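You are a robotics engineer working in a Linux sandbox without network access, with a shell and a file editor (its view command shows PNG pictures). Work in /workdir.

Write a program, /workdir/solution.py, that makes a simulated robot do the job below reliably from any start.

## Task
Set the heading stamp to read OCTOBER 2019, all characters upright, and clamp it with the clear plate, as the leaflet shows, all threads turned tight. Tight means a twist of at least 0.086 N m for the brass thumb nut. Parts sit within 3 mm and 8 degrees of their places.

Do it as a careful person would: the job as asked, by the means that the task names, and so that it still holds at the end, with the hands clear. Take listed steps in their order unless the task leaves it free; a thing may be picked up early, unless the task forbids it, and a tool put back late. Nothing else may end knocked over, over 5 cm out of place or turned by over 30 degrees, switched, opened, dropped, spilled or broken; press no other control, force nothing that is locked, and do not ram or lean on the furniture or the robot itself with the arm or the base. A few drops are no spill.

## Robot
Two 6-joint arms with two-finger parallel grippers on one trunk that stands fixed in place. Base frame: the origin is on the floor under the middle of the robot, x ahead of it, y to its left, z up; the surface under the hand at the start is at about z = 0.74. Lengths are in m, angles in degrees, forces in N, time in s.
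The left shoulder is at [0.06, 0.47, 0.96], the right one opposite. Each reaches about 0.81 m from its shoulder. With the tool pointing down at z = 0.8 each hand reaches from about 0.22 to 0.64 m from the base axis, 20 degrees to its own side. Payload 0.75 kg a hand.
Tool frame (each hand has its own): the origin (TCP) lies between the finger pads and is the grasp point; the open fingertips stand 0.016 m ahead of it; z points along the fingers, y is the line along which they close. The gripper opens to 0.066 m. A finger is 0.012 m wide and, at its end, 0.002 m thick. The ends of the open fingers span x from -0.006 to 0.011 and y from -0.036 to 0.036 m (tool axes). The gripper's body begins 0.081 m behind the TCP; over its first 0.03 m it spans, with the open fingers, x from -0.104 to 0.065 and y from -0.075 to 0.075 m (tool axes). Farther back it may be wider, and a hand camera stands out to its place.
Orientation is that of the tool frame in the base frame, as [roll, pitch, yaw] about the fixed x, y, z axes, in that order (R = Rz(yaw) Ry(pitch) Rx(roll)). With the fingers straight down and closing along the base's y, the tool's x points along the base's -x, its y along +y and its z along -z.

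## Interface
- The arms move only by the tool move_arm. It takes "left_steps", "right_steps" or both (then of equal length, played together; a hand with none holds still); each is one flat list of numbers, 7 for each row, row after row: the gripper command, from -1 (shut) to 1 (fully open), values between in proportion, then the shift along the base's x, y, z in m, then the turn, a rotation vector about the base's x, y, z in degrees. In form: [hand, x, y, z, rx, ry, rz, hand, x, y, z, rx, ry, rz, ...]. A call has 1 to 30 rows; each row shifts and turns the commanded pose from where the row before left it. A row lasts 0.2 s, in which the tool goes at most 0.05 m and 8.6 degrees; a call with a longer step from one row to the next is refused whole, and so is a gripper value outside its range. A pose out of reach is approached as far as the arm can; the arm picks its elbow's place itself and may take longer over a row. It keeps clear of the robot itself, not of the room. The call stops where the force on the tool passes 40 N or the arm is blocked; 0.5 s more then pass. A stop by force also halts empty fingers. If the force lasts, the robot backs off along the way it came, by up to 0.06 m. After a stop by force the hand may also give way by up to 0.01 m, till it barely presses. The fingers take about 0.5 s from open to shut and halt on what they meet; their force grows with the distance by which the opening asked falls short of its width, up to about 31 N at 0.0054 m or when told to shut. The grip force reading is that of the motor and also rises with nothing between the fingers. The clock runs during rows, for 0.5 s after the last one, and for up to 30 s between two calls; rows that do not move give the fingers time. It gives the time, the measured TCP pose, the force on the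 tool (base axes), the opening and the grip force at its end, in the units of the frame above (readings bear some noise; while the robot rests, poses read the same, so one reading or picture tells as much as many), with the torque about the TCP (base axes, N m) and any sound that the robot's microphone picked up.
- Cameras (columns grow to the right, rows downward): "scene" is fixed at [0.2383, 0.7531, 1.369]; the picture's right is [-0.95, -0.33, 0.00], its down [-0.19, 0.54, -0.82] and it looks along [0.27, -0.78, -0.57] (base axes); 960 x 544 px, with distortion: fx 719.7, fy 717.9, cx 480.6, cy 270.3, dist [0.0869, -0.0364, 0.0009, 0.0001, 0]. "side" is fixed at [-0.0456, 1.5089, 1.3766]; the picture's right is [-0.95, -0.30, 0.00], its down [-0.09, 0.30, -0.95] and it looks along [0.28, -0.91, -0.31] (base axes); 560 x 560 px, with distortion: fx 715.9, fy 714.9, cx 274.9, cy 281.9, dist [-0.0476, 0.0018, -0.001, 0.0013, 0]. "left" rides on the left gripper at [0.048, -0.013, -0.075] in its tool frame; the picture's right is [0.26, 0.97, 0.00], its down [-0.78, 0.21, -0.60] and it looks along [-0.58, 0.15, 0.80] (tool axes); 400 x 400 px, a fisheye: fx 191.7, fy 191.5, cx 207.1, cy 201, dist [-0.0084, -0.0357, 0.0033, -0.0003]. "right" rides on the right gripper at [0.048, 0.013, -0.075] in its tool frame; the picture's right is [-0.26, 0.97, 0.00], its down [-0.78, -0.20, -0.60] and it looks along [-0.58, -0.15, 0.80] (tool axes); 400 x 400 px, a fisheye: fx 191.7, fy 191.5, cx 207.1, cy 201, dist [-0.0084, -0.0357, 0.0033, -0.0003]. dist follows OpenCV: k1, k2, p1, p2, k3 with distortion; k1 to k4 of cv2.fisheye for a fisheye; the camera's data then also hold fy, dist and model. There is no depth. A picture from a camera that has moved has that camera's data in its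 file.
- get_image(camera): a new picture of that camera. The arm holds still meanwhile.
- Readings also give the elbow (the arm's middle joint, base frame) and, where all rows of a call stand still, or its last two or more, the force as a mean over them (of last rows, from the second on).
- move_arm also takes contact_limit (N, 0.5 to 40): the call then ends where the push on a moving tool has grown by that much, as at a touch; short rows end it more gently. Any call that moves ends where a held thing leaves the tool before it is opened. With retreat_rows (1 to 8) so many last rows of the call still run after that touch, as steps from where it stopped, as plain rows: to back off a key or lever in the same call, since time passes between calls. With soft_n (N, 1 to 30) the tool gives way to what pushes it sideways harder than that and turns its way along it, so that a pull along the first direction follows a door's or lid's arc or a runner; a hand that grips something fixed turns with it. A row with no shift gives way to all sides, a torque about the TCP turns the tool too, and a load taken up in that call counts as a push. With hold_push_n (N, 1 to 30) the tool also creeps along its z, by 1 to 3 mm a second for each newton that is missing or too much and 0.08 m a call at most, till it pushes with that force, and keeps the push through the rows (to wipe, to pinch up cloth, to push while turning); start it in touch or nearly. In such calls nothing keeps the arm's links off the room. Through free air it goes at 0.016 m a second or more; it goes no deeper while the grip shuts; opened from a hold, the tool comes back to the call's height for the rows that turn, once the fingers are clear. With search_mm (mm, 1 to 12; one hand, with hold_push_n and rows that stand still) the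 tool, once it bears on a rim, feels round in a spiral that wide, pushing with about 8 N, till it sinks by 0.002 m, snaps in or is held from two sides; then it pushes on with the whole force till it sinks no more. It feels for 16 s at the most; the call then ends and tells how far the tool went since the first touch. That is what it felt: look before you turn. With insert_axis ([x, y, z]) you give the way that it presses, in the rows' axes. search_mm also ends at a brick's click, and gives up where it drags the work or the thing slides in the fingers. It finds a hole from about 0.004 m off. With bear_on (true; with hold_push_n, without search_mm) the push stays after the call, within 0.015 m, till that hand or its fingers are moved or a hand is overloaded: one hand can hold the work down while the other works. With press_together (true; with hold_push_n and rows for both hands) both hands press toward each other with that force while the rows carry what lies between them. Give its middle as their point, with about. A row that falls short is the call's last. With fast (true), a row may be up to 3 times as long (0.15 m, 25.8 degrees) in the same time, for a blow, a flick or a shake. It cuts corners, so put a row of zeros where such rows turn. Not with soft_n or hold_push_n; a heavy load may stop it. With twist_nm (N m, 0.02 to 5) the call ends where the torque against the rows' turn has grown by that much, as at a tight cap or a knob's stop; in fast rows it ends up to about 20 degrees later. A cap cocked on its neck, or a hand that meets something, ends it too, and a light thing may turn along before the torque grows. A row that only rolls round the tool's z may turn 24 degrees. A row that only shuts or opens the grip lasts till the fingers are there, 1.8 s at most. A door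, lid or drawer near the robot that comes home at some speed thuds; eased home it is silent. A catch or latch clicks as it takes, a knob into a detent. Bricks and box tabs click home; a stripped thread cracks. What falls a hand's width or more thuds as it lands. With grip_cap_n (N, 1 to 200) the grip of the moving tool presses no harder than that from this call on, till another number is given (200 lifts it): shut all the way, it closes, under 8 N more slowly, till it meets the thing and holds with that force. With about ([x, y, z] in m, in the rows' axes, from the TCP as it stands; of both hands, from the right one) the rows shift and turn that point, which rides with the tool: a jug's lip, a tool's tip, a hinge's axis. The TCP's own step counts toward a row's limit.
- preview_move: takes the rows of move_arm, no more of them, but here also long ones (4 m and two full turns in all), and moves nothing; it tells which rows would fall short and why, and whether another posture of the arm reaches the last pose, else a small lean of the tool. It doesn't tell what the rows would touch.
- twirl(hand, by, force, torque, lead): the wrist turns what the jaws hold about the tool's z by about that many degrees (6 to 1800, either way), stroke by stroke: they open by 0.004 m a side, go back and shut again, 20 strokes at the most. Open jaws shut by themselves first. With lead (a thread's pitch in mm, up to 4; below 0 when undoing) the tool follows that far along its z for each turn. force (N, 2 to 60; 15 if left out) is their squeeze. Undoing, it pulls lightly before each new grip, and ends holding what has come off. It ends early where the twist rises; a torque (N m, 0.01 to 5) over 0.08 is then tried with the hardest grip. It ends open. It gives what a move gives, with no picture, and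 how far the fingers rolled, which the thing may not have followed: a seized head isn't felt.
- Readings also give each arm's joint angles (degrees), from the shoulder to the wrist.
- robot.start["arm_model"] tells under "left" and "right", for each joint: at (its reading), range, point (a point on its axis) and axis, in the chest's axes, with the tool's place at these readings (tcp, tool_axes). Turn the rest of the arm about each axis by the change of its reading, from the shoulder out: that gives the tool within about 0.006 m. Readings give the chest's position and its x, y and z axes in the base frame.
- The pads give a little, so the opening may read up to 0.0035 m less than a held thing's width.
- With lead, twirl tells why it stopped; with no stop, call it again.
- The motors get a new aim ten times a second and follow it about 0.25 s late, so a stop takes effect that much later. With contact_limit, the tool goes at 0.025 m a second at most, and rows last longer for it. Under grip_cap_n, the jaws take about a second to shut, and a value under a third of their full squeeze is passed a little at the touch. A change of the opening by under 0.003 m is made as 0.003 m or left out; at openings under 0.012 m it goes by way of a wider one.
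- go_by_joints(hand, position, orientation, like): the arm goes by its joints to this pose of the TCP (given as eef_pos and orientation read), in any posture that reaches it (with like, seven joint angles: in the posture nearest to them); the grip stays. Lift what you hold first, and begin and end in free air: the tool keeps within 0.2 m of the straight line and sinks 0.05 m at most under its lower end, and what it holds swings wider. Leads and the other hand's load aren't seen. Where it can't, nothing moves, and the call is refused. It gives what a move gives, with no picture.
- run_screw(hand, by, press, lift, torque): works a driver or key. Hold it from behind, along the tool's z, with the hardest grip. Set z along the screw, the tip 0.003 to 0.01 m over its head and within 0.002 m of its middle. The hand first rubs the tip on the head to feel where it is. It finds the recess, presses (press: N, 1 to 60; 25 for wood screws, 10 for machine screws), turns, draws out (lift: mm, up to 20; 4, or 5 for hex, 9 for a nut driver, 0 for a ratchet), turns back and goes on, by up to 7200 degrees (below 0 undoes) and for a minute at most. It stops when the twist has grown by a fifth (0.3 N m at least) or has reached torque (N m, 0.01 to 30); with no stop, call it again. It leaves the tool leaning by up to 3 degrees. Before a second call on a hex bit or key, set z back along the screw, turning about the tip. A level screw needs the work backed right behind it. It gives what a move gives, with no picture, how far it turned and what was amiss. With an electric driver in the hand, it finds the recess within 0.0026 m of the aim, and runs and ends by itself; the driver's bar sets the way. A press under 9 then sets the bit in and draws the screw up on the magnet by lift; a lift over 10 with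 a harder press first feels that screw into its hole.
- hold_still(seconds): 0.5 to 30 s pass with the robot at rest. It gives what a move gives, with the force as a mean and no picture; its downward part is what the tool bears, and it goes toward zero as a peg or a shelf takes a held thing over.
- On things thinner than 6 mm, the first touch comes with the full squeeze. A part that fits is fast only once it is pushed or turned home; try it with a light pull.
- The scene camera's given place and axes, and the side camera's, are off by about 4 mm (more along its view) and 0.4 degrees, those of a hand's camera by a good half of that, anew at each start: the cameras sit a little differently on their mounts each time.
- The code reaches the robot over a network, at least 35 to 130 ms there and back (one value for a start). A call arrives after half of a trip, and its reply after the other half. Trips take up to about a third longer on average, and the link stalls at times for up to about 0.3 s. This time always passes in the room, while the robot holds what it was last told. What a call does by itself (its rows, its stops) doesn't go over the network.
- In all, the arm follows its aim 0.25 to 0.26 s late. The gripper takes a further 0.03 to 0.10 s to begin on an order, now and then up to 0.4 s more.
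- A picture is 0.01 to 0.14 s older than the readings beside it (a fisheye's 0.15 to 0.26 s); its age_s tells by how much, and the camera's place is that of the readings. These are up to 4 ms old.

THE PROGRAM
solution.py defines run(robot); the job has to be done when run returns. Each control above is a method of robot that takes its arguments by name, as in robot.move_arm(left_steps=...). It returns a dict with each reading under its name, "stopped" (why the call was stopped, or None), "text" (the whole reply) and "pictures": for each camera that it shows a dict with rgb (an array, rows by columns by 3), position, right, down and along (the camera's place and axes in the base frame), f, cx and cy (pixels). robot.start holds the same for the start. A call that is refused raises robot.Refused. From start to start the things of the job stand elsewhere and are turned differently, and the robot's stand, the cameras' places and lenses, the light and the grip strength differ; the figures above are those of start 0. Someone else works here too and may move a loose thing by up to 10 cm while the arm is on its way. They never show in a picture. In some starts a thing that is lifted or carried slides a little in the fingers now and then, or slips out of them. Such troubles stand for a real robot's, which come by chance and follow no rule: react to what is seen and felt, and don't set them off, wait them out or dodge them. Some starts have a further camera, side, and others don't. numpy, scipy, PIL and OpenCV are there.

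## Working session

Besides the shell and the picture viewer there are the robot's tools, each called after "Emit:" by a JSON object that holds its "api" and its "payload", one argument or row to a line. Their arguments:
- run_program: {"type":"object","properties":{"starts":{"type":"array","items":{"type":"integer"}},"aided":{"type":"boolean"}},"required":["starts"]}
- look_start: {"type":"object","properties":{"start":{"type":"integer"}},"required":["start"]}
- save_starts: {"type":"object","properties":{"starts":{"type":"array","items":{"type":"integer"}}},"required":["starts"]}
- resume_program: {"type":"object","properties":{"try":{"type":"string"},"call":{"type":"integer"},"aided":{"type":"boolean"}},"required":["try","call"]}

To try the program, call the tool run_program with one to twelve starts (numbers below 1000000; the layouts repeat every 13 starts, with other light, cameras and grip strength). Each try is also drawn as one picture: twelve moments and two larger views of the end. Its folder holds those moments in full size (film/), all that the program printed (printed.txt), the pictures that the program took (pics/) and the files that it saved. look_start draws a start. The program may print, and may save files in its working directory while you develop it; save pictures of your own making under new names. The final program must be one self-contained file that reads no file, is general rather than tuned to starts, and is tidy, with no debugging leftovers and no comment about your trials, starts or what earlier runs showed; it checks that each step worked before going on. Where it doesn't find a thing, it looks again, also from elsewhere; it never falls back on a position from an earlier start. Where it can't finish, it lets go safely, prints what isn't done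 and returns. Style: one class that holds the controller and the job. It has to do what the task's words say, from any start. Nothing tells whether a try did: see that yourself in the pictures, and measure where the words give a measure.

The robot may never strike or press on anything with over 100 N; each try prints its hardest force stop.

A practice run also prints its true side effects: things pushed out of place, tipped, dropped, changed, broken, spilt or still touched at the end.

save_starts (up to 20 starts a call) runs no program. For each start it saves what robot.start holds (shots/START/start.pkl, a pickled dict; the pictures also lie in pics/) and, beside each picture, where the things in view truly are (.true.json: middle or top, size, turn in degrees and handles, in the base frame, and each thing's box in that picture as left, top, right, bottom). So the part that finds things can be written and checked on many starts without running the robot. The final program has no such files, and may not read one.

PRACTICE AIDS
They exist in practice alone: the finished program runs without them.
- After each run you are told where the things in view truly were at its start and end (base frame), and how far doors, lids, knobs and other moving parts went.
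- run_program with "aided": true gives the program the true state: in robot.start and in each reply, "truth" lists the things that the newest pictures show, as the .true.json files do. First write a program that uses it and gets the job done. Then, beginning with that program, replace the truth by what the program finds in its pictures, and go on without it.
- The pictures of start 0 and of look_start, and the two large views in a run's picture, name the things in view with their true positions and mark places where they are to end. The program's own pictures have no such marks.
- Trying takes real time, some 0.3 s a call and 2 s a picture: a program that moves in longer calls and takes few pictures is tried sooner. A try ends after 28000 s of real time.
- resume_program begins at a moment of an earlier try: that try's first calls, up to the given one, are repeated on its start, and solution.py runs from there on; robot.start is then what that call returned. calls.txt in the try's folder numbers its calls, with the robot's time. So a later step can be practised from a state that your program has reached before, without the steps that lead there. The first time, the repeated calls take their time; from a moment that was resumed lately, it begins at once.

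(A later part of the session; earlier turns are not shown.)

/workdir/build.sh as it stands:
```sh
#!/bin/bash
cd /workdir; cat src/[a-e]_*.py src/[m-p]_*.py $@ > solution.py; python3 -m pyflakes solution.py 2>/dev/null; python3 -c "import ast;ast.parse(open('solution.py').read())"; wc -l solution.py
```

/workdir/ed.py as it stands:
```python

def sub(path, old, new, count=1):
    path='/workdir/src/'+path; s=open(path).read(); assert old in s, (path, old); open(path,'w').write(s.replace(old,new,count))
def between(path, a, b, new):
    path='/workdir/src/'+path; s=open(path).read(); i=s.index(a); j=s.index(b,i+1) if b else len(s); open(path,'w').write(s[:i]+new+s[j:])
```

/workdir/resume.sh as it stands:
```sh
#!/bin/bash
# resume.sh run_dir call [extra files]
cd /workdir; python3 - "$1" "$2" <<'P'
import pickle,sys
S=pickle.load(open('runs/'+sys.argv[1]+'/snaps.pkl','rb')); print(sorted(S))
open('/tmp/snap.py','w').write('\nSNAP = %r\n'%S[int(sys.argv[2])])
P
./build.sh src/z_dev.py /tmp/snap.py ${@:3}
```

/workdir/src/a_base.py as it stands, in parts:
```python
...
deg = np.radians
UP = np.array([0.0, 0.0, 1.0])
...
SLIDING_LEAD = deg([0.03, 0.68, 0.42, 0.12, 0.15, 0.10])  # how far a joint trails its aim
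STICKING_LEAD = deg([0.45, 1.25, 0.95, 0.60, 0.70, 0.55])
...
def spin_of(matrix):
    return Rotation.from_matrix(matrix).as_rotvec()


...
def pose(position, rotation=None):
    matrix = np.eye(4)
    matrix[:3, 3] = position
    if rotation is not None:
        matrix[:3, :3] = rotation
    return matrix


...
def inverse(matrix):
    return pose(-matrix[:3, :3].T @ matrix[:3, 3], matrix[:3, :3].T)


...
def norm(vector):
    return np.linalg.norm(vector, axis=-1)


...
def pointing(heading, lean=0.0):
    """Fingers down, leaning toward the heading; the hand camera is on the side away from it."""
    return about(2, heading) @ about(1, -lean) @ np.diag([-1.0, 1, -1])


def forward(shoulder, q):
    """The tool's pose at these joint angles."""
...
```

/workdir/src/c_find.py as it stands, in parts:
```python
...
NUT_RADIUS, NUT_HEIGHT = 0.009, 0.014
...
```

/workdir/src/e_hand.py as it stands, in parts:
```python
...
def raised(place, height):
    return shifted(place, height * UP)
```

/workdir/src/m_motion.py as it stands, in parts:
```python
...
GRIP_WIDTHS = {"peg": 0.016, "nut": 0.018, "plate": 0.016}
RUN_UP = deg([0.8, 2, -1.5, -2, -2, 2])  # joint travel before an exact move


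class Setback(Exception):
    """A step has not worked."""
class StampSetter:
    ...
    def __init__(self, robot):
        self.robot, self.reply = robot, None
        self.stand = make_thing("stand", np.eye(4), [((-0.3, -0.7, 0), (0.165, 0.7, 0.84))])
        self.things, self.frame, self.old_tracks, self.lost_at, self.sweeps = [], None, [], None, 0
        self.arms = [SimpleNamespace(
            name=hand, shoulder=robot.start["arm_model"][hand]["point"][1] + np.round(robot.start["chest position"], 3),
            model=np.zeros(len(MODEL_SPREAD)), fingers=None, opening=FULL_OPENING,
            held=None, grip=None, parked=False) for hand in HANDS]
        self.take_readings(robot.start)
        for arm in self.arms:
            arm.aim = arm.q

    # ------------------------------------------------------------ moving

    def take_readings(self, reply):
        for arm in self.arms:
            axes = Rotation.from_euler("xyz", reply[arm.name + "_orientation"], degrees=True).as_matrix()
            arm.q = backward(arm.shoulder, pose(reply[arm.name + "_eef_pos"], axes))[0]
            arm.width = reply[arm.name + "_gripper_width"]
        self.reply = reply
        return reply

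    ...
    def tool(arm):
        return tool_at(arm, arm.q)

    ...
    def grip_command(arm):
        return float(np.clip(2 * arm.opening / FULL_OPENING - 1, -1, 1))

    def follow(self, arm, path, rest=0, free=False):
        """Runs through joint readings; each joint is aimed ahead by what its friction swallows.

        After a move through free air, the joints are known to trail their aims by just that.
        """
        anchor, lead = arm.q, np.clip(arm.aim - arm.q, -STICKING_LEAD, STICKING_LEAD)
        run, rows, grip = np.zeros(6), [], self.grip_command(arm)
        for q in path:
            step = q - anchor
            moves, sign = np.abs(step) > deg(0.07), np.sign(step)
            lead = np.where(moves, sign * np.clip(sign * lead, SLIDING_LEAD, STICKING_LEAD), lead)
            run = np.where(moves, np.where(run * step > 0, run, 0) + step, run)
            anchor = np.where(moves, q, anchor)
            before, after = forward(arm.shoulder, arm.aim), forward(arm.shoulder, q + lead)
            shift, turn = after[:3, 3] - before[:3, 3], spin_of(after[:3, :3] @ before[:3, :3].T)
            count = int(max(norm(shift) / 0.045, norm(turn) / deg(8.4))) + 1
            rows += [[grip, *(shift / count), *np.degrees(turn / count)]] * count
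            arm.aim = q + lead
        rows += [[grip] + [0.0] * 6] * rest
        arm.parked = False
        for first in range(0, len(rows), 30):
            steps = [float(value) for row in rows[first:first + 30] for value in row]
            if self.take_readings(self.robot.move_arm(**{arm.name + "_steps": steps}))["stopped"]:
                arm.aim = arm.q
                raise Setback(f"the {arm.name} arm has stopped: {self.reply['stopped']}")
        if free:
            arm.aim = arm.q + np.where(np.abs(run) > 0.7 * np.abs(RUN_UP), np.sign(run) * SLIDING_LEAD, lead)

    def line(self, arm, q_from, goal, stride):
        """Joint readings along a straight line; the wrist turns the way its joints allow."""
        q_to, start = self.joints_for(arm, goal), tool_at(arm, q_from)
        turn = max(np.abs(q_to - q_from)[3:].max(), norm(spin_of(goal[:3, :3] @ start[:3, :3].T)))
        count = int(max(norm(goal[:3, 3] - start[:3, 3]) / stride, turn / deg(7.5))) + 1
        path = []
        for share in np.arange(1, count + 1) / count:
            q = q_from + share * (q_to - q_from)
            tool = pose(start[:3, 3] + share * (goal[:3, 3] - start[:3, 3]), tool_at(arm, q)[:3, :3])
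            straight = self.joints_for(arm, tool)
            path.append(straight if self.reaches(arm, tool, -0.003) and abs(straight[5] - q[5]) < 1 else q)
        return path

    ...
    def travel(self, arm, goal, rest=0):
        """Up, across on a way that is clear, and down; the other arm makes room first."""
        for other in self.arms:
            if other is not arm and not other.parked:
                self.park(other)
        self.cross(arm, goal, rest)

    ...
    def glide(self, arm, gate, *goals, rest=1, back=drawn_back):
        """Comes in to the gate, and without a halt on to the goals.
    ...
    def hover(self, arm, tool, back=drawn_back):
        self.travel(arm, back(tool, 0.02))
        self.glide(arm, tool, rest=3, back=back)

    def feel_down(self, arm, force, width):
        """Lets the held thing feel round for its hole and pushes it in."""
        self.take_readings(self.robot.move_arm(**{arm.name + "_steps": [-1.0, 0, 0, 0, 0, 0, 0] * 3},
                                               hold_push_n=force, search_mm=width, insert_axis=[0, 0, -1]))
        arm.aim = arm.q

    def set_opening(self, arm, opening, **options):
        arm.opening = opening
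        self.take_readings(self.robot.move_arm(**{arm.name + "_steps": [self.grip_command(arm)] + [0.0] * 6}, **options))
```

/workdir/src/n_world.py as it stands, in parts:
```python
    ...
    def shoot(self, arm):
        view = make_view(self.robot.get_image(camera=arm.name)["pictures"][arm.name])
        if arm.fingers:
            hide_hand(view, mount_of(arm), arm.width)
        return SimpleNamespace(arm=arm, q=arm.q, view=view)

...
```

```bash
cd /workdir && cut -c1-300 runs/023_start0/log.txt | sed 's/array//g; s/  */ /g'
```

```text
[393] (([0.5, 0.3, 5.9]), ([ 0.2, -0.3]), [-0.3, -0.9, 3.2], [-0.09, 0.19, -0.03], 0.0173, np.float64(-10.8), np.float64(-10.7), 880.8, None, None)
[394] peck (([-0.6, -0. , -2.5]), ([-0.2, 0.1]), [0.3, 0.4, 4.1], [-0.12, 0.22, -0.06], 0.0175, np.float64(-10.9), np.float64(-10.8), 883.8, None, None)
[395] [([0.324, -0.175, 0.765], -117.0, 0), ([0.324, -0.175, 0.788], -117.0, 0), ([0.362, -0.099, 0.794], 29.0, 0)]
[396] turned (([ 0.2, -0.3, -3.1]), ([-2.2, -0.5]), [-0.9, 0.0, 1.7], [-0.09, -0.12, 0.04], 0.0173, np.float64(140.5), np.float64(140.0), 886.2, None, None)
[398] back (([ 5.2, -3. , -5.8]), ([-2.5, 1.8]), [-8.4, -10.0, 2.3], [0.15, -0.23, 0.05], 0.0284, np.float64(-130.9), np.float64(-130.0), 890.2, None, None)
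[399] [([0.319, -0.184, 0.765], -114.0, 0), ([0.32, -0.184, 0.788], -115.0, 0), ([0.354, -0.107, 0.794], -94.0, 0)]
[401] turned (([ 4.3, -2.3, -8. ]), ([-3. , -0.4]), [-7.1, -7.3, 0.1], [0.34, -0.19, 0.05], 0.0159, np.float64(140.5), np.float64(140.0), 895.1, None, None)
[403] back (([ 5.2, -3.3, -6.2]), ([-2.5, 1.8]), [-7.5, -10.6, 2.2], [0.15, -0.21, 0.0], 0.0278, np.float64(-131.0), np.float64(-130.0), 899.2, None, None)
[404] [([0.319, -0.182, 0.765], -118.0, 0), ([0.32, -0.182, 0.788], -117.0, 0), ([0.358, -0.107, 0.793], 76.0, 0)]
[406] turned (([ 6.4, -0. , -7.4]), ([-3.7, -0.3]), [-10.2, -12.4, 1.7], [0.28, -0.26, 0.08], 0.017, np.float64(140.4), np.float64(140.0), 904.1, None, None)
[408] back (([ 5.3, -2.7, -6. ]), ([-2.6, 1.7]), [-8.9, -10.4, 1.5], [0.24, -0.15, -0.05], 0.0281, np.float64(-130.6), np.float64(-130.0), 908.1, None, None)
[409] [([0.32, -0.18, 0.765], -117.0, 0), ([0.321, -0.18, 0.788], -117.0, 0), ([0.358, -0.104, 0.792], -148.0, 0)]
[411] turned (([ 6.1, -0.6, -7.6]), ([-3.3, -0.4]), [-9.1, -11.0, 0.1], [0.29, -0.47, 0.07], 0.017, np.float64(140.3), np.float64(140.0), 913.0, None, None)
[413] back (([ 6.9, -5. , -7.7]), ([-2.7, 1.8]), [-9.4, -11.5, 1.6], [0.2, -0.21, -0.02], 0.0284, np.float64(-130.9), np.float64(-130.0), 917.0, None, None)
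[414] [([0.317, -0.185, 0.765], -116.0, 0), ([0.318, -0.184, 0.788], -116.0, 0), ([0.354, -0.108, 0.792], 39.0, 0)]
[416] turned (([ 5.9, 9.8, -9.6]), ([-1.8, 1.1]), [-2.8, -3.6, -0.8], [0.24, -0.13, -0.05], 0.0, np.float64(-73.8), np.float64(-73.8), 919.6, 'stopped in row 4 (right hand): the held thing left the tool; the commanded pose is now the measured one', None)
[418] back (([ 8. , 10.4, -8. ]), ([-2.3, 1.1]), [-8.3, -8.5, 1.5], [0.13, -0.16, 0.07], 0.0281, np.float64(-129.8), np.float64(-130.0), 921.8, None, None)
[419] [([0.317, -0.181, 0.765], -114.0, 0), ([0.317, -0.181, 0.788], -114.0, 0), ([0.351, -0.103, 0.792], 53.0, 0)]
[421] turned (([ 8.9, 12.9, -7.1]), ([-2.8, -0. ]), [-7.6, -9.6, 1.7], [0.05, -0.16, 0.01], 0.0, np.float64(140.7), np.float64(140.0), 926.3, None, None)
[423] back (([ 7.9, 10.4, -7.5]), ([-2.2, 1.2]), [-8.6, -9.6, 1.2], [0.11, -0.21, 0.04], 0.0281, np.float64(-130.3), np.float64(-130.0), 930.3, None, None)
[424] [([0.31, -0.182, 0.765], -111.0, 0), ([0.31, -0.182, 0.788], -110.0, 0), ([0.34, -0.103, 0.792], -14.0, 0)]
[426] turned (([ 9. , 12.7, -7.2]), ([-2.9, -0. ]), [-8.9, -10.6, 2.4], [0.16, -0.22, 0.05], 0.0, np.float64(140.3), np.float64(140.0), 934.8, None, None)
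[428] back (([ 8. , 8.9, -8.6]), ([-2.3, 1.2]), [-7.6, -9.3, 0.5], [0.21, -0.22, 0.02], 0.0281, np.float64(-130.2), np.float64(-130.0), 938.8, None, None)
[429] [([0.31, -0.183, 0.765], -110.0, 0), ([0.309, -0.183, 0.788], -110.0, 0), ([0.339, -0.103, 0.792], -71.0, 0)]
[431] turned (([ 8.8, 12.2, -7.6]), ([-2.7, 0.1]), [-8.0, -10.1, 2.6], [0.14, -0.07, 0.03], 0.0, np.float64(140.5), np.float64(140.0), 943.5, None, None)
[433] back (([ 8. , 8.9, -9.4]), ([-2.3, 1.1]), [-7.6, -8.8, -0.4], [0.25, -0.2, -0.05], 0.0281, np.float64(-129.9), np.float64(-130.0), 948.0, None, None)
[434] [([0.309, -0.183, 0.765], -110.0, 0), ([0.309, -0.183, 0.788], -110.0, 0), ([0.339, -0.103, 0.791], -122.0, 0)]
[436] turned (([ 7.9, 11. , -7. ]), ([-2.7, 0.1]), [-1.6, -2.3, 2.3], [-0.25, 0.15, 0.07], 0.0, np.float64(140.1), np.float64(140.0), 952.5, None, None)
[438] back (([ 8.7, 9.3, -10.2]), ([-2.3, 1. ]), [-8.0, -8.1, -1.0], [0.26, -0.18, -0.02], 0.0281, np.float64(-130.0), np.float64(-130.0), 956.7, None, None)
[439] [([0.309, -0.183, 0.765], -110.0, 0), ([0.309, -0.184, 0.788], -110.0, 0), ([0.338, -0.103, 0.791], -176.0, 0)]
```

```bash
cd /workdir && cat > solution.py <<'P'
import numpy as np
def run(robot):
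    f=open('log.txt','w')
    def P(*a): print(*a,file=f,flush=True)
    def sh(r): P(r['right_eef_pos'], r['right_orientation'], r['right_joint angles'], r['right_wrist_force'], r['stopped'])
    sh(robot.start)
    P(robot.preview_move(right_steps=[1,0,0,0,0,0,0])['text'])
    P(robot.preview_move(right_steps=[1,1.0,0,0,0,0,0])['text'])
    sh(robot.move_arm(right_steps=[1,0,0,0,0,0,0]*5))
    for k in range(3):
        sh(robot.move_arm(right_steps=[1,0.02,0,-0.03,0,0,0]*4+[1,0,0,0,0,0,0]*3))
        sh(robot.move_arm(right_steps=[1,-0.02,0,0.03,0,0,0]*4+[1,0,0,0,0,0,0]*3))
    for tilt in (1,3,10):
        try:
            P(tilt, robot.preview_move(right_steps=[1,0,0,0,20*np.sin(np.radians(tilt)),0,20])['text'])
            sh(robot.move_arm(right_steps=[1,0,0,0,20*np.sin(np.radians(tilt)),0,20]+[1,0,0,0,-20*np.sin(np.radians(tilt)),0,-20]))
        except Exception as e: P('refused',e)
P
```

```text
(no output)
```

Emit:
{"api": "run_program", "payload": {
  "starts": [0]
}}

```text
start 0: the program ran to its end; ended at 17 s after 15 calls; force stops 0; side effects: none; picture: runs/024_start0/film.png
truly, at the start (base frame, m): stamp frame middle [0.324, -0.175, 0.765], turned -116.0 degrees; letter o peg middle [0.549, 0.023, 0.756], turned -18.0 degrees; letter c peg middle [0.443, 0.036, 0.756], turned 69.0 degrees; letter t peg middle [0.538, 0.298, 0.756], turned -125.0 degrees; letter o peg middle [0.417, 0.164, 0.756], turned -120.0 degrees; letter b peg middle [0.38, 0.113, 0.756], turned -128.0 degrees; letter e peg middle [0.665, 0.231, 0.756], turned 143.0 degrees; letter r peg middle [0.681, 0.324, 0.756], turned -52.0 degrees; figure two peg middle [0.519, -0.029, 0.756], turned -91.0 degrees; figure zero peg middle [0.453,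 -0.058, 0.756], turned 158.0 degrees; figure one peg middle [0.372, -0.342, 0.756], turned 42.0 degrees; figure nine peg middle [0.61, -0.235, 0.756], turned 119.0 degrees; clear clamp plate middle [0.607, -0.063, 0.753], turned 92.0 degrees; brass thumb nut middle [0.5, -0.173, 0.747], turned -3.0 degrees; brass thumb nut middle [0.691, -0.216, 0.747], turned 139.0 degrees; letter m peg middle [0.528, 0.103, 0.764], turned -90.0 degrees
truly, at the end (base frame, m): stamp frame middle [0.324, -0.175, 0.765], turned -116.0 degrees; letter o peg middle [0.549, 0.023, 0.756], turned -18.0 degrees; letter c peg middle [0.443, 0.036, 0.756], turned 69.0 degrees; letter t peg middle [0.538, 0.298, 0.756], turned -125.0 degrees; letter o peg middle [0.417, 0.164, 0.756], turned -120.0 degrees; letter b peg middle [0.38, 0.113, 0.756], turned -128.0 degrees; letter e peg middle [0.665, 0.231, 0.756], turned 143.0 degrees; letter r peg middle [0.681, 0.324, 0.756], turned -52.0 degrees; figure two peg middle [0.519, -0.029, 0.756], turned -91.0 degrees; figure zero peg middle [0.453, -0.058, 0.756], turned 158.0 degrees; figure one peg middle [0.372, -0.342, 0.756], turned 42.0 degrees; figure nine peg middle [0.61, -0.235, 0.756], turned 119.0 degrees; clear clamp plate middle [0.607, -0.063, 0.753], turned 92.0 degrees; brass thumb nut middle [0.5, -0.173, 0.747], turned -3.0 degrees; brass thumb nut middle [0.691, -0.216, 0.747], turned 139.0 degrees; letter m peg middle [0.528, 0.103, 0.764], turned -90.0 degrees
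```

```bash
cd /workdir && cut -c1-400 runs/024_start0/log.txt; grep -h "search" runs/017_start*/log.txt | cut -c1-200 | head -12
```

```text
[0.3221, -0.1438, 1.0181] [-179.3, -0.6, -179.8] [51.2, 12.4, 0.0, 81.9, 0.1, 86.7, 50.9] [-0.4, 0.5, -0.6] None
every row is in reach
right hand would fall short: row 1 (row 1: the arm is stretched; short by 0.826 m and 0.0 degrees; no clear posture reaches the last pose from here)
[0.3221, -0.1438, 1.0181] [-179.3, -0.6, -179.8] [51.2, 12.4, 0.0, 81.9, 0.1, 86.7, 50.9] [-1.2, -0.6, -0.3] None
[0.3974, -0.147, 0.8997] [-179.2, -0.9, -179.9] [43.7, 26.9, 0.0, 82.8, 0.0, 71.5, 43.6] [-9.6, -9.7, 0.0] None
[0.3227, -0.1445, 1.0091] [-178.3, -1.4, -179.7] [51.1, 13.4, 0.0, 82.2, 0.0, 86.6, 50.7] [0.9, 0.9, -7.9] None
[0.3983, -0.146, 0.8994] [-179.2, -0.9, -179.9] [43.7, 27.2, 0.0, 82.4, 0.0, 71.7, 43.6] [-10.6, -9.1, -0.3] None
[0.3231, -0.1451, 1.0084] [-178.3, -1.4, -179.7] [51.0, 13.4, 0.0, 82.4, 0.0, 86.5, 50.6] [1.3, 0.4, -6.0] None
[0.3982, -0.1473, 0.8991] [-179.2, -0.9, -179.9] [43.6, 27.1, 0.0, 82.6, 0.0, 71.6, 43.5] [-9.2, -9.0, 1.4] None
[0.3231, -0.1446, 1.0091] [-178.3, -1.4, -179.7] [51.0, 13.5, 0.0, 82.1, 0.0, 86.6, 50.6] [2.2, 3.5, -5.5] None
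1 every row is in reach
[0.3229, -0.1438, 1.0101] [-178.6, -1.4, -179.6] [51.0, 13.3, 0.0, 82.1, 0.2, 86.5, 50.6] [3.9, 5.2, -2.7] None
3 every row is in reach
[0.3225, -0.1434, 1.0128] [-179.0, -1.2, -179.4] [51.0, 13.0, 0.0, 82.1, 0.3, 86.4, 50.4] [3.9, 3.0, -3.5] None
10 every row is in reach
[0.3214, -0.1456, 1.0159] [-179.2, -0.8, -179.8] [51.0, 12.2, 0.0, 82.6, 0.2, 86.3, 50.8] [-5.1, -7.3, -6.3] None
[93]    search [ 0.4 -0.2  2. ] 4 stopped in row 3 (right hand): it sank and bears again, or is held fro
[84]    search [-2.8 -0.1  3.6] 8 stopped in row 3 (left hand): it sank and bears again, or is held from
[102]    search [-0.5  0.7  2.3] 8 stopped in row 3 (left hand): it sank and bears again, or is held from
[119]    search [-0.2  0.   1.8] 7 stopped in row 3 (right hand): it sank and bears again, or is held fro
[136]    search [1.  0.3 3.1] 8 stopped in row 3 (left hand): it sank and bears again, or is held from
[166]    search [-0.7  0.8  4.3] 7 stopped in row 3 (right hand): it sank and bears again, or is held fro
[193]    search [0.8 0.2 2.1] 2 stopped in row 3 (right hand): it sank and bears again, or is held fro
[224]    search [ 1.8 -0.1  1.7] 5 stopped in row 3 (right hand): it sank and bears again, or is held fro
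[291]    search [-0.1 -0.3  0.6] 9 stopped in row 3 (right hand): it sank and bears again, or is held fro
[337]    search [-1.6 -0.5  7.6] 6 stopped in row 3 (right hand): it sank and bears again, or is held fro
[374]    search [-0.6  1.4  1.7] 18 
[97]    search [1.  0.2 2.4] 8 stopped in row 3 (right hand): it sank and bears again, or is held fro
```

```bash
cd /workdir && python3 - <<'P'
from ed import *
sub('m_motion.py','''            arm.aim = arm.q

    # ---''','''            arm.command, arm.sag = arm.q, np.zeros(6)

    # ---''')
between('m_motion.py','    def follow(self','    def line(self','''    def send(self, arm, rows, **options):
        """Runs rows on one arm; tells whether they were stopped, which resets the command to the readings."""
        steps = [float(value) for row in rows for value in (self.grip_command(arm), *row)]
        arm.parked = False
        if self.take_readings(self.robot.move_arm(**{arm.name + "_steps": steps}, **options))["stopped"]:
            arm.command = arm.q
        return bool(self.reply["stopped"])

    def follow(self, arm, path, rest=0, free=False):
        """Runs through joint readings; each joint is aimed ahead by its sag and by what its friction swallows.

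        After a move through free air, the friction's share is known and gives the sag anew.
        """
        anchor, lead = arm.q, np.clip(arm.command - arm.sag - arm.q, -STICKING_LEAD, STICKING_LEAD)
        run, rows = np.zeros(6), []
        for q in path:
            step = q - anchor
            moves, sign = np.abs(step) > deg(0.07), np.sign(step)
            lead = np.where(moves, sign * np.clip(sign * lead, SLIDING_LEAD, STICKING_LEAD), lead)
            run = np.where(moves, np.where(run * step > 0, run, 0) + step, run)
            anchor = np.where(moves, q, anchor)
            before, arm.command = forward(arm.shoulder, arm.command), q + lead + arm.sag
            after = forward(arm.shoulder, arm.command)
            shift, turn = after[:3, 3] - before[:3, 3], spin_of(after[:3, :3] @ before[:3, :3].T)
            count = int(max(norm(shift) / 0.045, norm(turn) / deg(8.4))) + 1
            rows += [np.r_[shift, np.degrees(turn)] / count] * count
        rows += [STILL] * rest
        for first in range(0, len(rows), 30):
            if self.send(arm, rows[first:first + 30]):
                raise Setback(f"the {arm.name} arm has stopped: {self.reply['stopped']}")
        if free:
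            lead = np.where(np.abs(run) > 0.7 * np.abs(RUN_UP), np.sign(run) * SLIDING_LEAD, lead)
            arm.sag = arm.command - arm.q - lead

''')
between('m_motion.py','    def feel_down(self',None,'''    def feel_down(self, arm, force, width):
        """Lets the held thing feel round for its hole and pushes it in."""
        self.send(arm, [STILL] * 3, hold_push_n=force, search_mm=width, insert_axis=[0, 0, -1])
        arm.command = arm.q

    def roll(self, arm, angle, step, **options):
        """Turns the last joint alone, to this reading."""
        turn = angle - arm.command[5]
        count = int(abs(turn) / step) + 1
        row = np.r_[0, 0, 0, np.degrees(turn / count) * forward(arm.shoulder, arm.command)[:3, 2]]
        arm.command = np.r_[arm.command[:5], angle]
        return any(self.send(arm, [row] * min(30, count - first), **options) for first in range(0, count, 30))

    def set_opening(self, arm, opening, **options):
        arm.opening = opening
        self.send(arm, [STILL], **options)
''')
sub('m_motion.py','''before an exact move
''','''before an exact move
STILL = np.zeros(6)
''')
P
cat > src/x_nut.py <<'P'

def experiment(s):
    arm = [a for a in s.arms if a.held][0]
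    for a in s.arms: a.command, a.sag = a.aim, np.zeros(6)
    def goal(h): return raised(s.top, h) @ arm.grip
    def where(): 
        m = inverse(s.stud) @ s.tool(arm) @ inverse(arm.grip)
        return np.round((m[:3,3] - NUT_HEIGHT*UP)*1e3,1), np.round(np.degrees(m[:2,2]),1), s.reply[arm.name+"_wrist_force"], s.reply[arm.name+"_wrist_torque"][2], arm.width, np.degrees([arm.q[5], arm.command[5]]).round(1), s.reply['time_s'], s.reply['stopped']
    def truth():
        s.shoot(arm); print([(t['centre'], t['yaw']) for t in s.robot.last['truth'] if ('nut' in t['name'] and t['centre'][2]>.76) or 'frame' in t['name']])
    s.send(arm, [[0,0,0.004,0,0,0]]*10, contact_limit=0.5); print(s.reply['stopped'])
    s.hover(arm, goal(0.006), raised); print(where(), np.degrees(arm.sag).round(2))
    s.glide(arm, goal(0.006), goal(-0.003), back=raised, rest=3); print('peck', where()); truth()
    for k in range(11):
        s.roll(arm, deg(140), deg(20), twist_nm=0.12); print('turned', where())
        s.set_opening(arm, 0.034); s.roll(arm, deg(-130), deg(23)); print('back', where()); truth()
        s.set_opening(arm, 0)
P
./resume.sh 020_start0 392 src/x_nut.py
```

```text
[382, 392]
1589 solution.py
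```

Emit:
{"api": "resume_program", "payload": {
  "try": "020_start0",
  "call": 392,
  "aided": true
}}

```text
start 0: the program ran to its end; ended at 990 s after 60 calls; force stops 0; side effects: type nut0 is still touched; picture: runs/025_start0/film.png
truly, at the start (base frame, m): stamp frame middle [0.324, -0.175, 0.765], turned -116.0 degrees; letter o peg middle [0.549, 0.023, 0.756], turned -18.0 degrees; letter c peg middle [0.443, 0.036, 0.756], turned 69.0 degrees; letter t peg middle [0.538, 0.298, 0.756], turned -125.0 degrees; letter o peg middle [0.417, 0.164, 0.756], turned -120.0 degrees; letter b peg middle [0.38, 0.113, 0.756], turned -128.0 degrees; letter e peg middle [0.665, 0.231, 0.756], turned 143.0 degrees; letter r peg middle [0.681, 0.324, 0.756], turned -52.0 degrees; figure two peg middle [0.519, -0.029, 0.756], turned -91.0 degrees; figure zero peg middle [0.453, -0.058, 0.756], turned 158.0 degrees; figure one peg middle [0.372, -0.342, 0.756], turned 42.0 degrees; figure nine peg middle [0.61, -0.235, 0.756], turned 119.0 degrees; clear clamp plate middle [0.607, -0.063, 0.753], turned 92.0 degrees; brass thumb nut middle [0.5, -0.173, 0.747], turned -3.0 degrees; brass thumb nut middle [0.691, -0.216, 0.747], turned 139.0 degrees; letter m peg middle [0.528, 0.103, 0.764], turned -90.0 degrees
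truly, at the end (base frame, m): stamp frame middle [0.318, -0.176, 0.765], turned -115.0 degrees; letter o peg middle [0.36, -0.128, 0.759], turned -115.0 degrees; letter c peg middle [0.352, -0.147, 0.758], turned -115.0 degrees; letter t peg middle [0.343, -0.165, 0.758], turned -115.0 degrees; letter o peg middle [0.334, -0.184, 0.758], turned -115.0 degrees; letter b peg middle [0.325, -0.202, 0.758], turned -115.0 degrees; letter e peg middle [0.317, -0.221, 0.758], turned -115.0 degrees; letter r peg middle [0.308, -0.239, 0.758], turned -115.0 degrees; figure two peg middle [0.314, -0.141, 0.759], turned -115.0 degrees; figure zero peg middle [0.306, -0.159, 0.758], turned -115.0 degrees; figure one peg middle [0.297, -0.178, 0.758], turned -115.0 degrees; figure nine peg middle [0.288, -0.196, 0.758], turned -115.0 degrees; clear clamp plate middle [0.317, -0.175, 0.791], turned -115.0 degrees; brass thumb nut middle [0.354, -0.099, 0.787], turned 95.0 degrees; brass thumb nut middle [0.691, -0.216, 0.747], turned 139.0 degrees; figure peg holder middle [0.53, -0.285, 0.749], turned -90.0 degrees
```

```bash
cd /workdir && cut -c1-300 runs/025_start0/log.txt | sed 's/array//g; s/  */ /g; s/[()]//g'
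```

```text
[393] stopped in row 2 right hand: the force on the tool changed by as much as was asked; the commanded pose now lies on the row's line, as far along as the tool got
[395] [0.7, 0.4, 8.8], [ 0.1, -0.2], [0.4, 0.0, 4.4], -0.05, 0.0173, [-10.7, -11. ], 883.1, None [-0.07 0.02 -0.28 0.38 -0.39 -0.37]
[396] peck [-1.4, -0.5, -0. ], [0.4, 0. ], [-0.2, -0.3, 11.3], -0.04, 0.0173, [-11. , -11.2], 886.1, None
[397] [[0.324, -0.175, 0.765], -116.0, [0.362, -0.098, 0.796], 30.0]
[398] turned [ 0.4, -0.4, -3.1], [-0.9, 0.1], [-2.5, -3.1, 1.5], 0.07, 0.0173, [139.9, 140. ], 888.4, None
[400] back [ 5.4, -2.5, -6.9], [-1.5, 1.6], [-6.4, -8.0, 1.9], 0.03, 0.0343, [-131., -130.], 892.5, None
[401] [[0.324, -0.176, 0.765], -116.0, [0.362, -0.1, 0.794], -122.0]
[403] turned [ 6.9, 0.7, -7.3], [-2.5, 0.2], [-9.5, -12.3, 1.9], 0.08, 0.0173, [140., 140.], 897.4, None
[405] back [ 5.3, -4.2, -7.8], [-1.4, 1.5], [-7.8, -9.0, 2.0], -0.07, 0.0343, [-130.7, -130. ], 901.5, None
[406] [[0.319, -0.184, 0.765], -115.0, [0.354, -0.106, 0.793], -17.0]
[408] turned [ 4.5, -3.5, -8.2], [-2. , 0.3], [-6.7, -6.3, -0.3], 0.07, 0.0159, [139.7, 140. ], 906.4, None
[410] back [ 5.8, -4.4, -8.4], [-1.6, 1.6], [-7.6, -8.9, 0.9], -0.06, 0.034, [-130.8, -130. ], 910.4, None
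[411] [[0.318, -0.184, 0.765], -116.0, [0.355, -0.108, 0.792], 81.0]
[413] turned [ 6.5, -3.5, -9.3], [-2.6, 0.4], [-9.0, -11.0, 0.6], 0.04, 0.0173, [139.6, 140. ], 915.2, None
[415] back [ 6.4, -2.5, -8.4], [-1.5, 1.5], [-8.0, -8.3, 0.8], 0.06, 0.0343, [-130.7, -130. ], 919.2, None
[416] [[0.319, -0.181, 0.765], -116.0, [0.356, -0.105, 0.791], 169.0]
[418] turned [ 4.1, -4.6, -8.9], [-2. , 0.4], [-5.3, -4.9, 0.6], 0.06, 0.0173, [139.5, 140. ], 923.8, None
[420] back [ 6.5, -9.2, -10.2], [-1.9, 1.6], [-7.2, -6.8, -1.4], -0.06, 0.0343, [-130.8, -130. ], 927.7, None
[421] [[0.317, -0.184, 0.765], -115.0, [0.352, -0.107, 0.791], -76.0]
[423] turned [ 4. , -5. , -6.3], [-2. , 0.4], [-2.1, -2.8, -0.7], -0.07, 0.0, [129.4, 129.4], 932.5, 'stopped in row 14 right hand: the held thing left the tool; the commanded pose is now the measured one'
[425] back [ 0.1, -2.5, -2.9], [-2.9, -0.9], [3.8, 3.9, 0.0], 0.02, 0.034, [-128.5, -130. ], 937.0, None
[426] [[0.325, -0.17, 0.765], -116.0, [0.362, -0.093, 0.791], -12.0]
[428] turned [ 8.8, -0.5, -5.1], [-3.1, 0.2], [0.9, -2.1, 9.5], 0.07, 0.0173, [139.3, 140. ], 942.8, None
[430] back [ 2.5, -4.9, -5.2], [-3.7, -0.4], [4.6, 3.6, 1.1], -0.05, 0.0343, [-128.7, -130. ], 946.8, None
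[431] [[0.32, -0.175, 0.765], -116.0, [0.357, -0.099, 0.79], 93.0]
[433] turned [ 3.2, -5.2, -6.1], [-2.4, 0.5], [5.3, 7.7, 2.8], -0.05, 0.0181, [139.4, 140. ], 952.9, None
[435] back [ 2.3, -5.9, -4.8], [-3.5, -0.6], [4.1, 5.8, 1.8], -0.02, 0.034, [-128.4, -130. ], 957.1, None
[436] [[0.319, -0.176, 0.765], -116.0, [0.356, -0.099, 0.789], -175.0]
[438] turned [ 2.6, -6. , -6.3], [-2.2, 0.3], [8.0, 10.4, 2.0], -0.01, 0.0173, [139.6, 140. ], 963.5, None
[440] back [ 2.8, -5.8, -6.2], [-3.7, -0.3], [5.4, 7.0, -0.1], -0.09, 0.0343, [-128.8, -130. ], 967.8, None
[441] [[0.319, -0.176, 0.765], -116.0, [0.356, -0.099, 0.789], -86.0]
[443] turned [ 3.7, -6.9, -7.8], [-2.4, 0.4], [3.7, 7.0, -0.4], -0.02, 0.0181, [139.6, 140. ], 974.2, None
[445] back [ 2.7, -5.6, -5.9], [-3.6, -0.3], [3.6, 4.5, 0.7], -0.03, 0.034, [-128.9, -130. ], 978.3, None
[446] [[0.318, -0.176, 0.765], -115.0, [0.354, -0.099, 0.788], 5.0]
[448] turned [ 2.4, -7.6, -7.1], [-2. , 0.4], [8.0, 10.6, 2.3], -0.02, 0.0173, [139.7, 140. ], 984.4, None
[450] back [ 2.1, -5.5, -4.8], [-3.6, -0.2], [4.4, 4.2, 0.9], -0.07, 0.0343, [-128.7, -130. ], 988.4, None
[451] [[0.318, -0.176, 0.765], -115.0, [0.354, -0.099, 0.787], 95.0]
```

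```bash
cd /workdir && cat > src/x_roll.py <<'P'

def experiment(s):
    arm = s.arms[1]
    for xy in ((0.36,-0.1),(0.42,-0.35)):
        goal = pose([*xy, 0.86], pointing(deg(40)))
        s.hover(arm, goal, raised); s.glide(arm, goal, raised(goal,-0.008), back=raised, rest=3)
        q0 = arm.q; T0 = s.tool(arm); print('sag', np.degrees(arm.sag).round(2), 'lead', np.degrees(arm.command-arm.q).round(2))
        def where(t): print(t, np.degrees(arm.q-q0).round(2), ((s.tool(arm)-T0)[:3,3]*1e3).round(1), s.reply['right_wrist_force'], s.reply['right_wrist_torque'][2], s.reply['time_s'])
        for step in (4, 8, 8, 20, 20, 8):
            s.roll(arm, deg(120), deg(step)); where(step)
            s.roll(arm, deg(-120), deg(step)); where(step)
P
./build.sh src/z_dev.py src/x_roll.py
```

```text
1581 solution.py
```

Emit:
{"api": "run_program", "payload": {
  "starts": [0],
  "aided": true
}}

```text
start 0: the program ran to its end; ended at 167 s after 34 calls; force stops 0; side effects: none; picture: runs/026_start0/film.png
truly, at the start (base frame, m): stamp frame middle [0.324, -0.175, 0.765], turned -116.0 degrees; letter o peg middle [0.549, 0.023, 0.756], turned -18.0 degrees; letter c peg middle [0.443, 0.036, 0.756], turned 69.0 degrees; letter t peg middle [0.538, 0.298, 0.756], turned -125.0 degrees; letter o peg middle [0.417, 0.164, 0.756], turned -120.0 degrees; letter b peg middle [0.38, 0.113, 0.756], turned -128.0 degrees; letter e peg middle [0.665, 0.231, 0.756], turned 143.0 degrees; letter r peg middle [0.681, 0.324, 0.756], turned -52.0 degrees; figure two peg middle [0.519, -0.029, 0.756], turned -91.0 degrees; figure zero peg middle [0.453, -0.058, 0.756], turned 158.0 degrees; figure one peg middle [0.372, -0.342, 0.756], turned 42.0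 degrees; figure nine peg middle [0.61, -0.235, 0.756], turned 119.0 degrees; clear clamp plate middle [0.607, -0.063, 0.753], turned 92.0 degrees; brass thumb nut middle [0.5, -0.173, 0.747], turned -3.0 degrees; brass thumb nut middle [0.691, -0.216, 0.747], turned 139.0 degrees; letter m peg middle [0.528, 0.103, 0.764], turned -90.0 degrees
truly, at the end (base frame, m): stamp frame middle [0.324, -0.175, 0.765], turned -116.0 degrees; letter o peg middle [0.549, 0.023, 0.756], turned -18.0 degrees; letter c peg middle [0.443, 0.036, 0.756], turned 69.0 degrees; letter t peg middle [0.538, 0.298, 0.756], turned -125.0 degrees; letter o peg middle [0.417, 0.164, 0.756], turned -120.0 degrees; letter b peg middle [0.38, 0.113, 0.756], turned -128.0 degrees; letter e peg middle [0.665, 0.231, 0.756], turned 143.0 degrees; letter r peg middle [0.681, 0.324, 0.756], turned -52.0 degrees; figure two peg middle [0.519, -0.029, 0.756], turned -91.0 degrees; figure zero peg middle [0.453, -0.058, 0.756], turned 158.0 degrees; figure one peg middle [0.372, -0.342, 0.756], turned 42.0 degrees; figure nine peg middle [0.61, -0.235, 0.756], turned 119.0 degrees; clear clamp plate middle [0.607, -0.063, 0.753], turned 92.0 degrees; brass thumb nut middle [0.5, -0.173, 0.747], turned -3.0 degrees; brass thumb nut middle [0.691, -0.216, 0.747], turned 139.0 degrees; figure three peg middle [0.551, -0.327, 0.764], turned 180.0 degrees
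```

```bash
cd /workdir && cut -c1-300 runs/026_start0/log.txt | sed 's/array//g; s/  */ /g; s/[()]//g'
```

```text
[4] sag [ 0.32 0.03 -0.73 -0.76 0.22 0.61] lead [ 0.38 0.78 -0.47 -0.75 0.24 0.79]
[5] 4 [ 0.68 0.48 -0.19 -1.99 0.89 109.76] [-1.3 -2.6 -3. ] [-8.0, -11.5, 1.2] 0.0 16.8
[7] 4 [ 0.16 1.41 -1.8 -0.5 3.26 -130.86] [-2. -3. -3.1] [-7.3, -9.6, 2.0] -0.03 30.1
[8] 8 [ 0.77 1.38 -0.23 -2.12 1.03 110.03] [ -2.8 -4. -10.2] [-4.3, -6.7, -2.6] 0.0 36.7
[9] 8 [ 0.14 1.47 -1.8 -0.5 3.19 -130.77] [-1.9 -3. -3.6] [-3.7, -5.0, 0.9] -0.04 43.3
[10] 8 [ 6.6000e-01 1.4100e+00 8.0000e-02 -1.8800e+00 6.7000e-01 1.0973e+02] [ -3.1 -4.6 -11.9] [-2.9, -4.0, -3.8] 0.07 49.9
[11] 8 [ 1.100e-01 1.580e+00 -1.930e+00 -5.000e-01 3.220e+00 -1.308e+02] [-1.4 -2.8 -3.9] [-5.2, -6.8, -0.3] -0.06 56.5
[12] 20 [ 0.7 1.62 -0.28 -1.89 1.19 109.88] [ -3.4 -4.5 -11.9] [-3.4, -2.5, -4.3] -0.04 59.7
[13] 20 [ 1.0000e-01 1.4100e+00 -1.6700e+00 -3.4000e-01 3.0900e+00 -1.3068e+02] [-2.2 -3.1 -3.7] [-4.3, -6.4, -0.8] -0.06 62.9
[14] 20 [ 6.9000e-01 1.4400e+00 -5.0000e-02 -1.8300e+00 8.6000e-01 1.0964e+02] [ -3.4 -4.3 -11.5] [1.4, 1.0, -4.3] 0.01 66.1
[15] 20 [ 8.000e-02 1.510e+00 -1.770e+00 -3.500e-01 3.090e+00 -1.308e+02] [-1.8 -2.9 -4.1] [-9.8, -12.0, 0.8] -0.04 69.3
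[16] 8 [ 8.0000e-01 1.3800e+00 -4.0000e-02 -2.1200e+00 8.5000e-01 1.1007e+02] [ -3.3 -4.2 -11. ] [-2.4, -4.0, -4.5] -0.02 75.9
[17] 8 [ 0.23 1.51 -1.93 -0.58 3.24 -130.55] [-1.9 -2.3 -3.3] [-3.1, -2.6, 1.7] -0.05 82.5
[20] sag [ 0.66 0.25 -0.19 -1.57 -0.79 1.41] lead [ 0.71 1.03 -0. -1.69 -0.81 1.83]
[22] 4 [ 1.3300e+00 2.5000e-01 6.9000e-01 -3.0500e+00 -1.1000e-01 1.4298e+02] [-4.3 -1.2 -4.3] [-9.8, -3.7, 0.7] 0.04 101.1
[24] 4 [ 0.4 1.11 -0.86 -1.15 2.11 -98.43] [-3.3 -1.8 -3.6] [-4.6, -3.1, 1.7] -0.1 114.3
[25] 8 [ 1.3100e+00 1.0100e+00 6.5000e-01 -2.9500e+00 -9.0000e-02 1.4264e+02] [-5.6 -1.5 -9.1] [-1.5, 0.2, -3.1] 0.07 120.9
[26] 8 [ 0.46 1.02 -0.7 -1.3 1.85 -98.27] [-3.3 -1.8 -3.7] [-4.6, -1.6, 1.9] -0.04 127.5
[27] 8 [ 1.1600e+00 9.2000e-01 6.7000e-01 -2.7700e+00 2.0000e-02 1.4267e+02] [-5.8 -2.1 -8.6] [-4.2, -2.0, -4.8] 0.11 134.1
[28] 8 [ 0.56 1.17 -0.72 -1.48 1.99 -98.07] [-3.9 -1.9 -4.5] [-9.3, -3.5, -0.3] -0.08 140.8
[29] 20 [ 1.2700e+00 1.0700e+00 6.7000e-01 -3.0600e+00 -1.1000e-01 1.4296e+02] [-5.6 -2.1 -9.6] [-2.6, -1.0, -4.7] 0.05 144.0
[30] 20 [ 0.53 1.03 -0.44 -1.26 1.72 -98.23] [-4.7 -1.7 -4.8] [-8.1, -4.0, -1.6] -0.05 147.2
[31] 20 [ 1.250e+00 9.700e-01 6.100e-01 -3.010e+00 -9.000e-02 1.429e+02] [-5.1 -1.9 -8.7] [-3.2, -1.2, -4.2] -0.05 150.3
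[32] 20 [ 0.46 1.04 -0.71 -1.19 1.89 -98.25] [-3.5 -1.6 -3.8] [-11.0, -4.2, 1.4] -0.05 153.6
[33] 8 [ 1.16 0.82 0.54 -2.96 -0. 142.87] [-4.5 -2.2 -7.4] [-5.5, -2.7, -2.7] 0.07 160.2
[34] 8 [ 0.48 0.98 -0.56 -1.25 1.89 -98.19] [-4.3 -1.9 -4. ] [-6.6, -2.4, 0.4] -0.05 166.8
```

```bash
cd /workdir && cat > src/x_roll.py <<'P'

def experiment(s):
    np.set_printoptions(suppress=True)
    arm = s.arms[1]
    for xy in ((0.36,-0.1),(0.42,-0.35)):
        goal = pose([*xy, 0.86], pointing(deg(40)))
        s.travel(arm, raised(goal, 0.03))
        C = forward(arm.shoulder, arm.command); q0 = arm.q
        r = s.take_readings(s.robot.go_by_joints(hand=arm.name, position=[float(v) for v in C[:3,3]], orientation=[float(v) for v in Rotation.from_matrix(C[:3,:3]).as_euler('xyz', degrees=True)]))
        print('sync', np.degrees(arm.q-q0).round(2), np.degrees(arm.command-arm.q).round(2), r['stopped'], r['time_s'], r['text'][-200:])
        s.hover(arm, goal, raised); s.glide(arm, goal, raised(goal,-0.008), back=raised, rest=3)
        q0 = arm.q; T0 = s.tool(arm); print('sag', np.degrees(arm.sag).round(2), 'lead', np.degrees(arm.command-arm.q).round(2), s.reply['right_joint angles'])
        def where(t): print(t, np.degrees(arm.q-q0).round(2), ((s.tool(arm)-T0)[:3,3]*1e3).round(1), s.reply['right_wrist_force'], s.reply['right_joint angles'], s.reply['time_s'])
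        for step in (8, 20):
            s.roll(arm, deg(120), deg(step)); where(step)
            s.roll(arm, deg(-120), deg(step)); where(step)
P
./build.sh src/z_dev.py src/x_roll.py
```

```text
1586 solution.py
```

Emit:
{"api": "run_program", "payload": {
  "starts": [0],
  "aided": true
}}

```text
start 0: the program ran to its end; ended at 59 s after 19 calls; force stops 0; side effects: none; picture: runs/027_start0/film.png
truly, at the start (base frame, m): stamp frame middle [0.324, -0.175, 0.765], turned -116.0 degrees; letter o peg middle [0.549, 0.023, 0.756], turned -18.0 degrees; letter c peg middle [0.443, 0.036, 0.756], turned 69.0 degrees; letter t peg middle [0.538, 0.298, 0.756], turned -125.0 degrees; letter o peg middle [0.417, 0.164, 0.756], turned -120.0 degrees; letter b peg middle [0.38, 0.113, 0.756], turned -128.0 degrees; letter e peg middle [0.665, 0.231, 0.756], turned 143.0 degrees; letter r peg middle [0.681, 0.324, 0.756], turned -52.0 degrees; figure two peg middle [0.519, -0.029, 0.756], turned -91.0 degrees; figure zero peg middle [0.453, -0.058, 0.756], turned 158.0 degrees; figure one peg middle [0.372, -0.342, 0.756], turned 42.0 degrees; figure nine peg middle [0.61, -0.235, 0.756], turned 119.0 degrees; clear clamp plate middle [0.607, -0.063, 0.753], turned 92.0 degrees; brass thumb nut middle [0.5, -0.173, 0.747], turned -3.0 degrees; brass thumb nut middle [0.691, -0.216, 0.747], turned 139.0 degrees; letter m peg middle [0.528, 0.103, 0.764], turned -90.0 degrees
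truly, at the end (base frame, m): stamp frame middle [0.324, -0.175, 0.765], turned -116.0 degrees; letter o peg middle [0.549, 0.023, 0.756], turned -18.0 degrees; letter c peg middle [0.443, 0.036, 0.756], turned 69.0 degrees; letter t peg middle [0.538, 0.298, 0.756], turned -125.0 degrees; letter o peg middle [0.417, 0.164, 0.756], turned -120.0 degrees; letter b peg middle [0.38, 0.113, 0.756], turned -128.0 degrees; letter e peg middle [0.665, 0.231, 0.756], turned 143.0 degrees; letter r peg middle [0.681, 0.324, 0.756], turned -52.0 degrees; figure two peg middle [0.519, -0.029, 0.756], turned -91.0 degrees; figure zero peg middle [0.453, -0.058, 0.756], turned 158.0 degrees; figure one peg middle [0.372, -0.342, 0.756], turned 42.0 degrees; figure nine peg middle [0.61, -0.235, 0.756], turned 119.0 degrees; clear clamp plate middle [0.607, -0.063, 0.753], turned 92.0 degrees; brass thumb nut middle [0.5, -0.173, 0.747], turned -3.0 degrees; brass thumb nut middle [0.691, -0.216, 0.747], turned 139.0 degrees; figure three peg middle [0.551, -0.327, 0.764], turned 180.0 degrees
```

```bash
cd /workdir && cut -c1-300 runs/027_start0/log.txt | sed 's/array//g; s/  */ /g; s/[()]//g'
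```

```text
[3] sync [-0.02 0.69 0.05 -0.5 -0.55 0.05] [ 0.08 -0.25 -0.65 -0.31 0.04 0.12] None 5.8 ght_joint angles: [50.9, 29.5, 0.0, 82.2, 0.3, 69.4, 10.7]
right_elbow: [0.186, -0.3152, 1.1921]
chest position: [-0.0001, -0.0, 0.9601]
chest axes: [[1.0, 0.0, 0.0], [0.0, 1.0, 0.0], [0.0, 0.0, 1.0]]
[6] sag [ 0.18 -0.88 -0.64 -0.07 0.1 0.09] lead [ 0.16 -0.3 -0.13 -0.06 0.04 0.08] [51.0, 31.6, 0.0, 84.7, -0.1, 63.7, 11.0]
[7] 8 [ 0.02 0.18 0. 0.14 0.12 108.06] [-1. -0.2 -1.5] [-2.8, -2.7, 2.0] [51.1, 31.7, 0.0, 84.8, 0.0, 63.7, 119.2] 16.2
[8] 8 [ 0.05 0.35 0.11 -0.15 0.06 -130.59] [-0.9 -1.2 -3.4] [2.8, 1.7, 1.6] [51.1, 31.9, 0.0, 84.9, -0.3, 63.6, -119.5] 22.8
[9] 20 [ 0.1 0.37 0.16 -0.04 0.1 108.72] [-1.8 -1.1 -3.8] [0.4, -0.6, 1.9] [51.1, 31.9, 0.0, 84.9, -0.1, 63.7, 119.7] 26.0
[10] 20 [ 0.09 0.41 0.17 0. -0.1 -131.01] [-1.5 -0.6 -4.2] [1.6, 1.7, 1.6] [51.1, 32.0, 0.0, 85.0, -0.2, 63.4, -119.9] 29.2
[12] sync [ 0. -0.02 0.01 0. 0.01 0. ] [-0.15 -1.56 -0.05 0.16 0.11 0.13] None 34.6 joint angles: [18.6, 12.0, 0.0, 108.2, -0.1, 59.9, -21.5]
right_elbow: [0.1739, -0.4312, 1.2411]
chest position: [-0.0001, -0.0, 0.9601]
chest axes: [[1.0, 0.0, 0.0], [0.0, 1.0, 0.0], [0.0, 0.0, 1.0]]
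[15] sag [ 0.09 -1.05 -0.08 -0.03 -0.38 -0.13] lead [ 0.26 0.03 -0.23 -0.39 0.1 0.25] [18.3, 15.6, 0.0, 111.6, 0.2, 52.5, -21.9]
[16] 8 [ 0.29 0.51 -0.04 -0.5 0.23 141.79] [-1.6 0. -3.2] [-4.2, -1.8, 1.0] [18.6, 16.0, 0.0, 111.6, -0.2, 52.6, 119.9] 45.6
[17] 8 [ 0.29 0.55 -0.01 -0.47 0.04 -97.83] [-1.3 0.2 -3.6] [-2.1, -0.5, 0.9] [18.6, 16.0, 0.0, 111.6, -0.2, 52.5, -119.8] 52.2
[18] 20 [ 0.29 0.46 0.11 -0.56 0.04 141.93] [-1.8 -0.2 -3.5] [2.8, 0.8, 2.1] [18.6, 16.0, 0.0, 111.6, -0.3, 52.5, 120.0] 55.4
[19] 20 [ 0.27 0.48 0.11 -0.42 0.14 -97.68] [-2.2 -0.1 -3.6] [0.6, -0.2, 2.2] [18.6, 16.1, 0.0, 111.6, -0.2, 52.6, -119.6] 58.7
```

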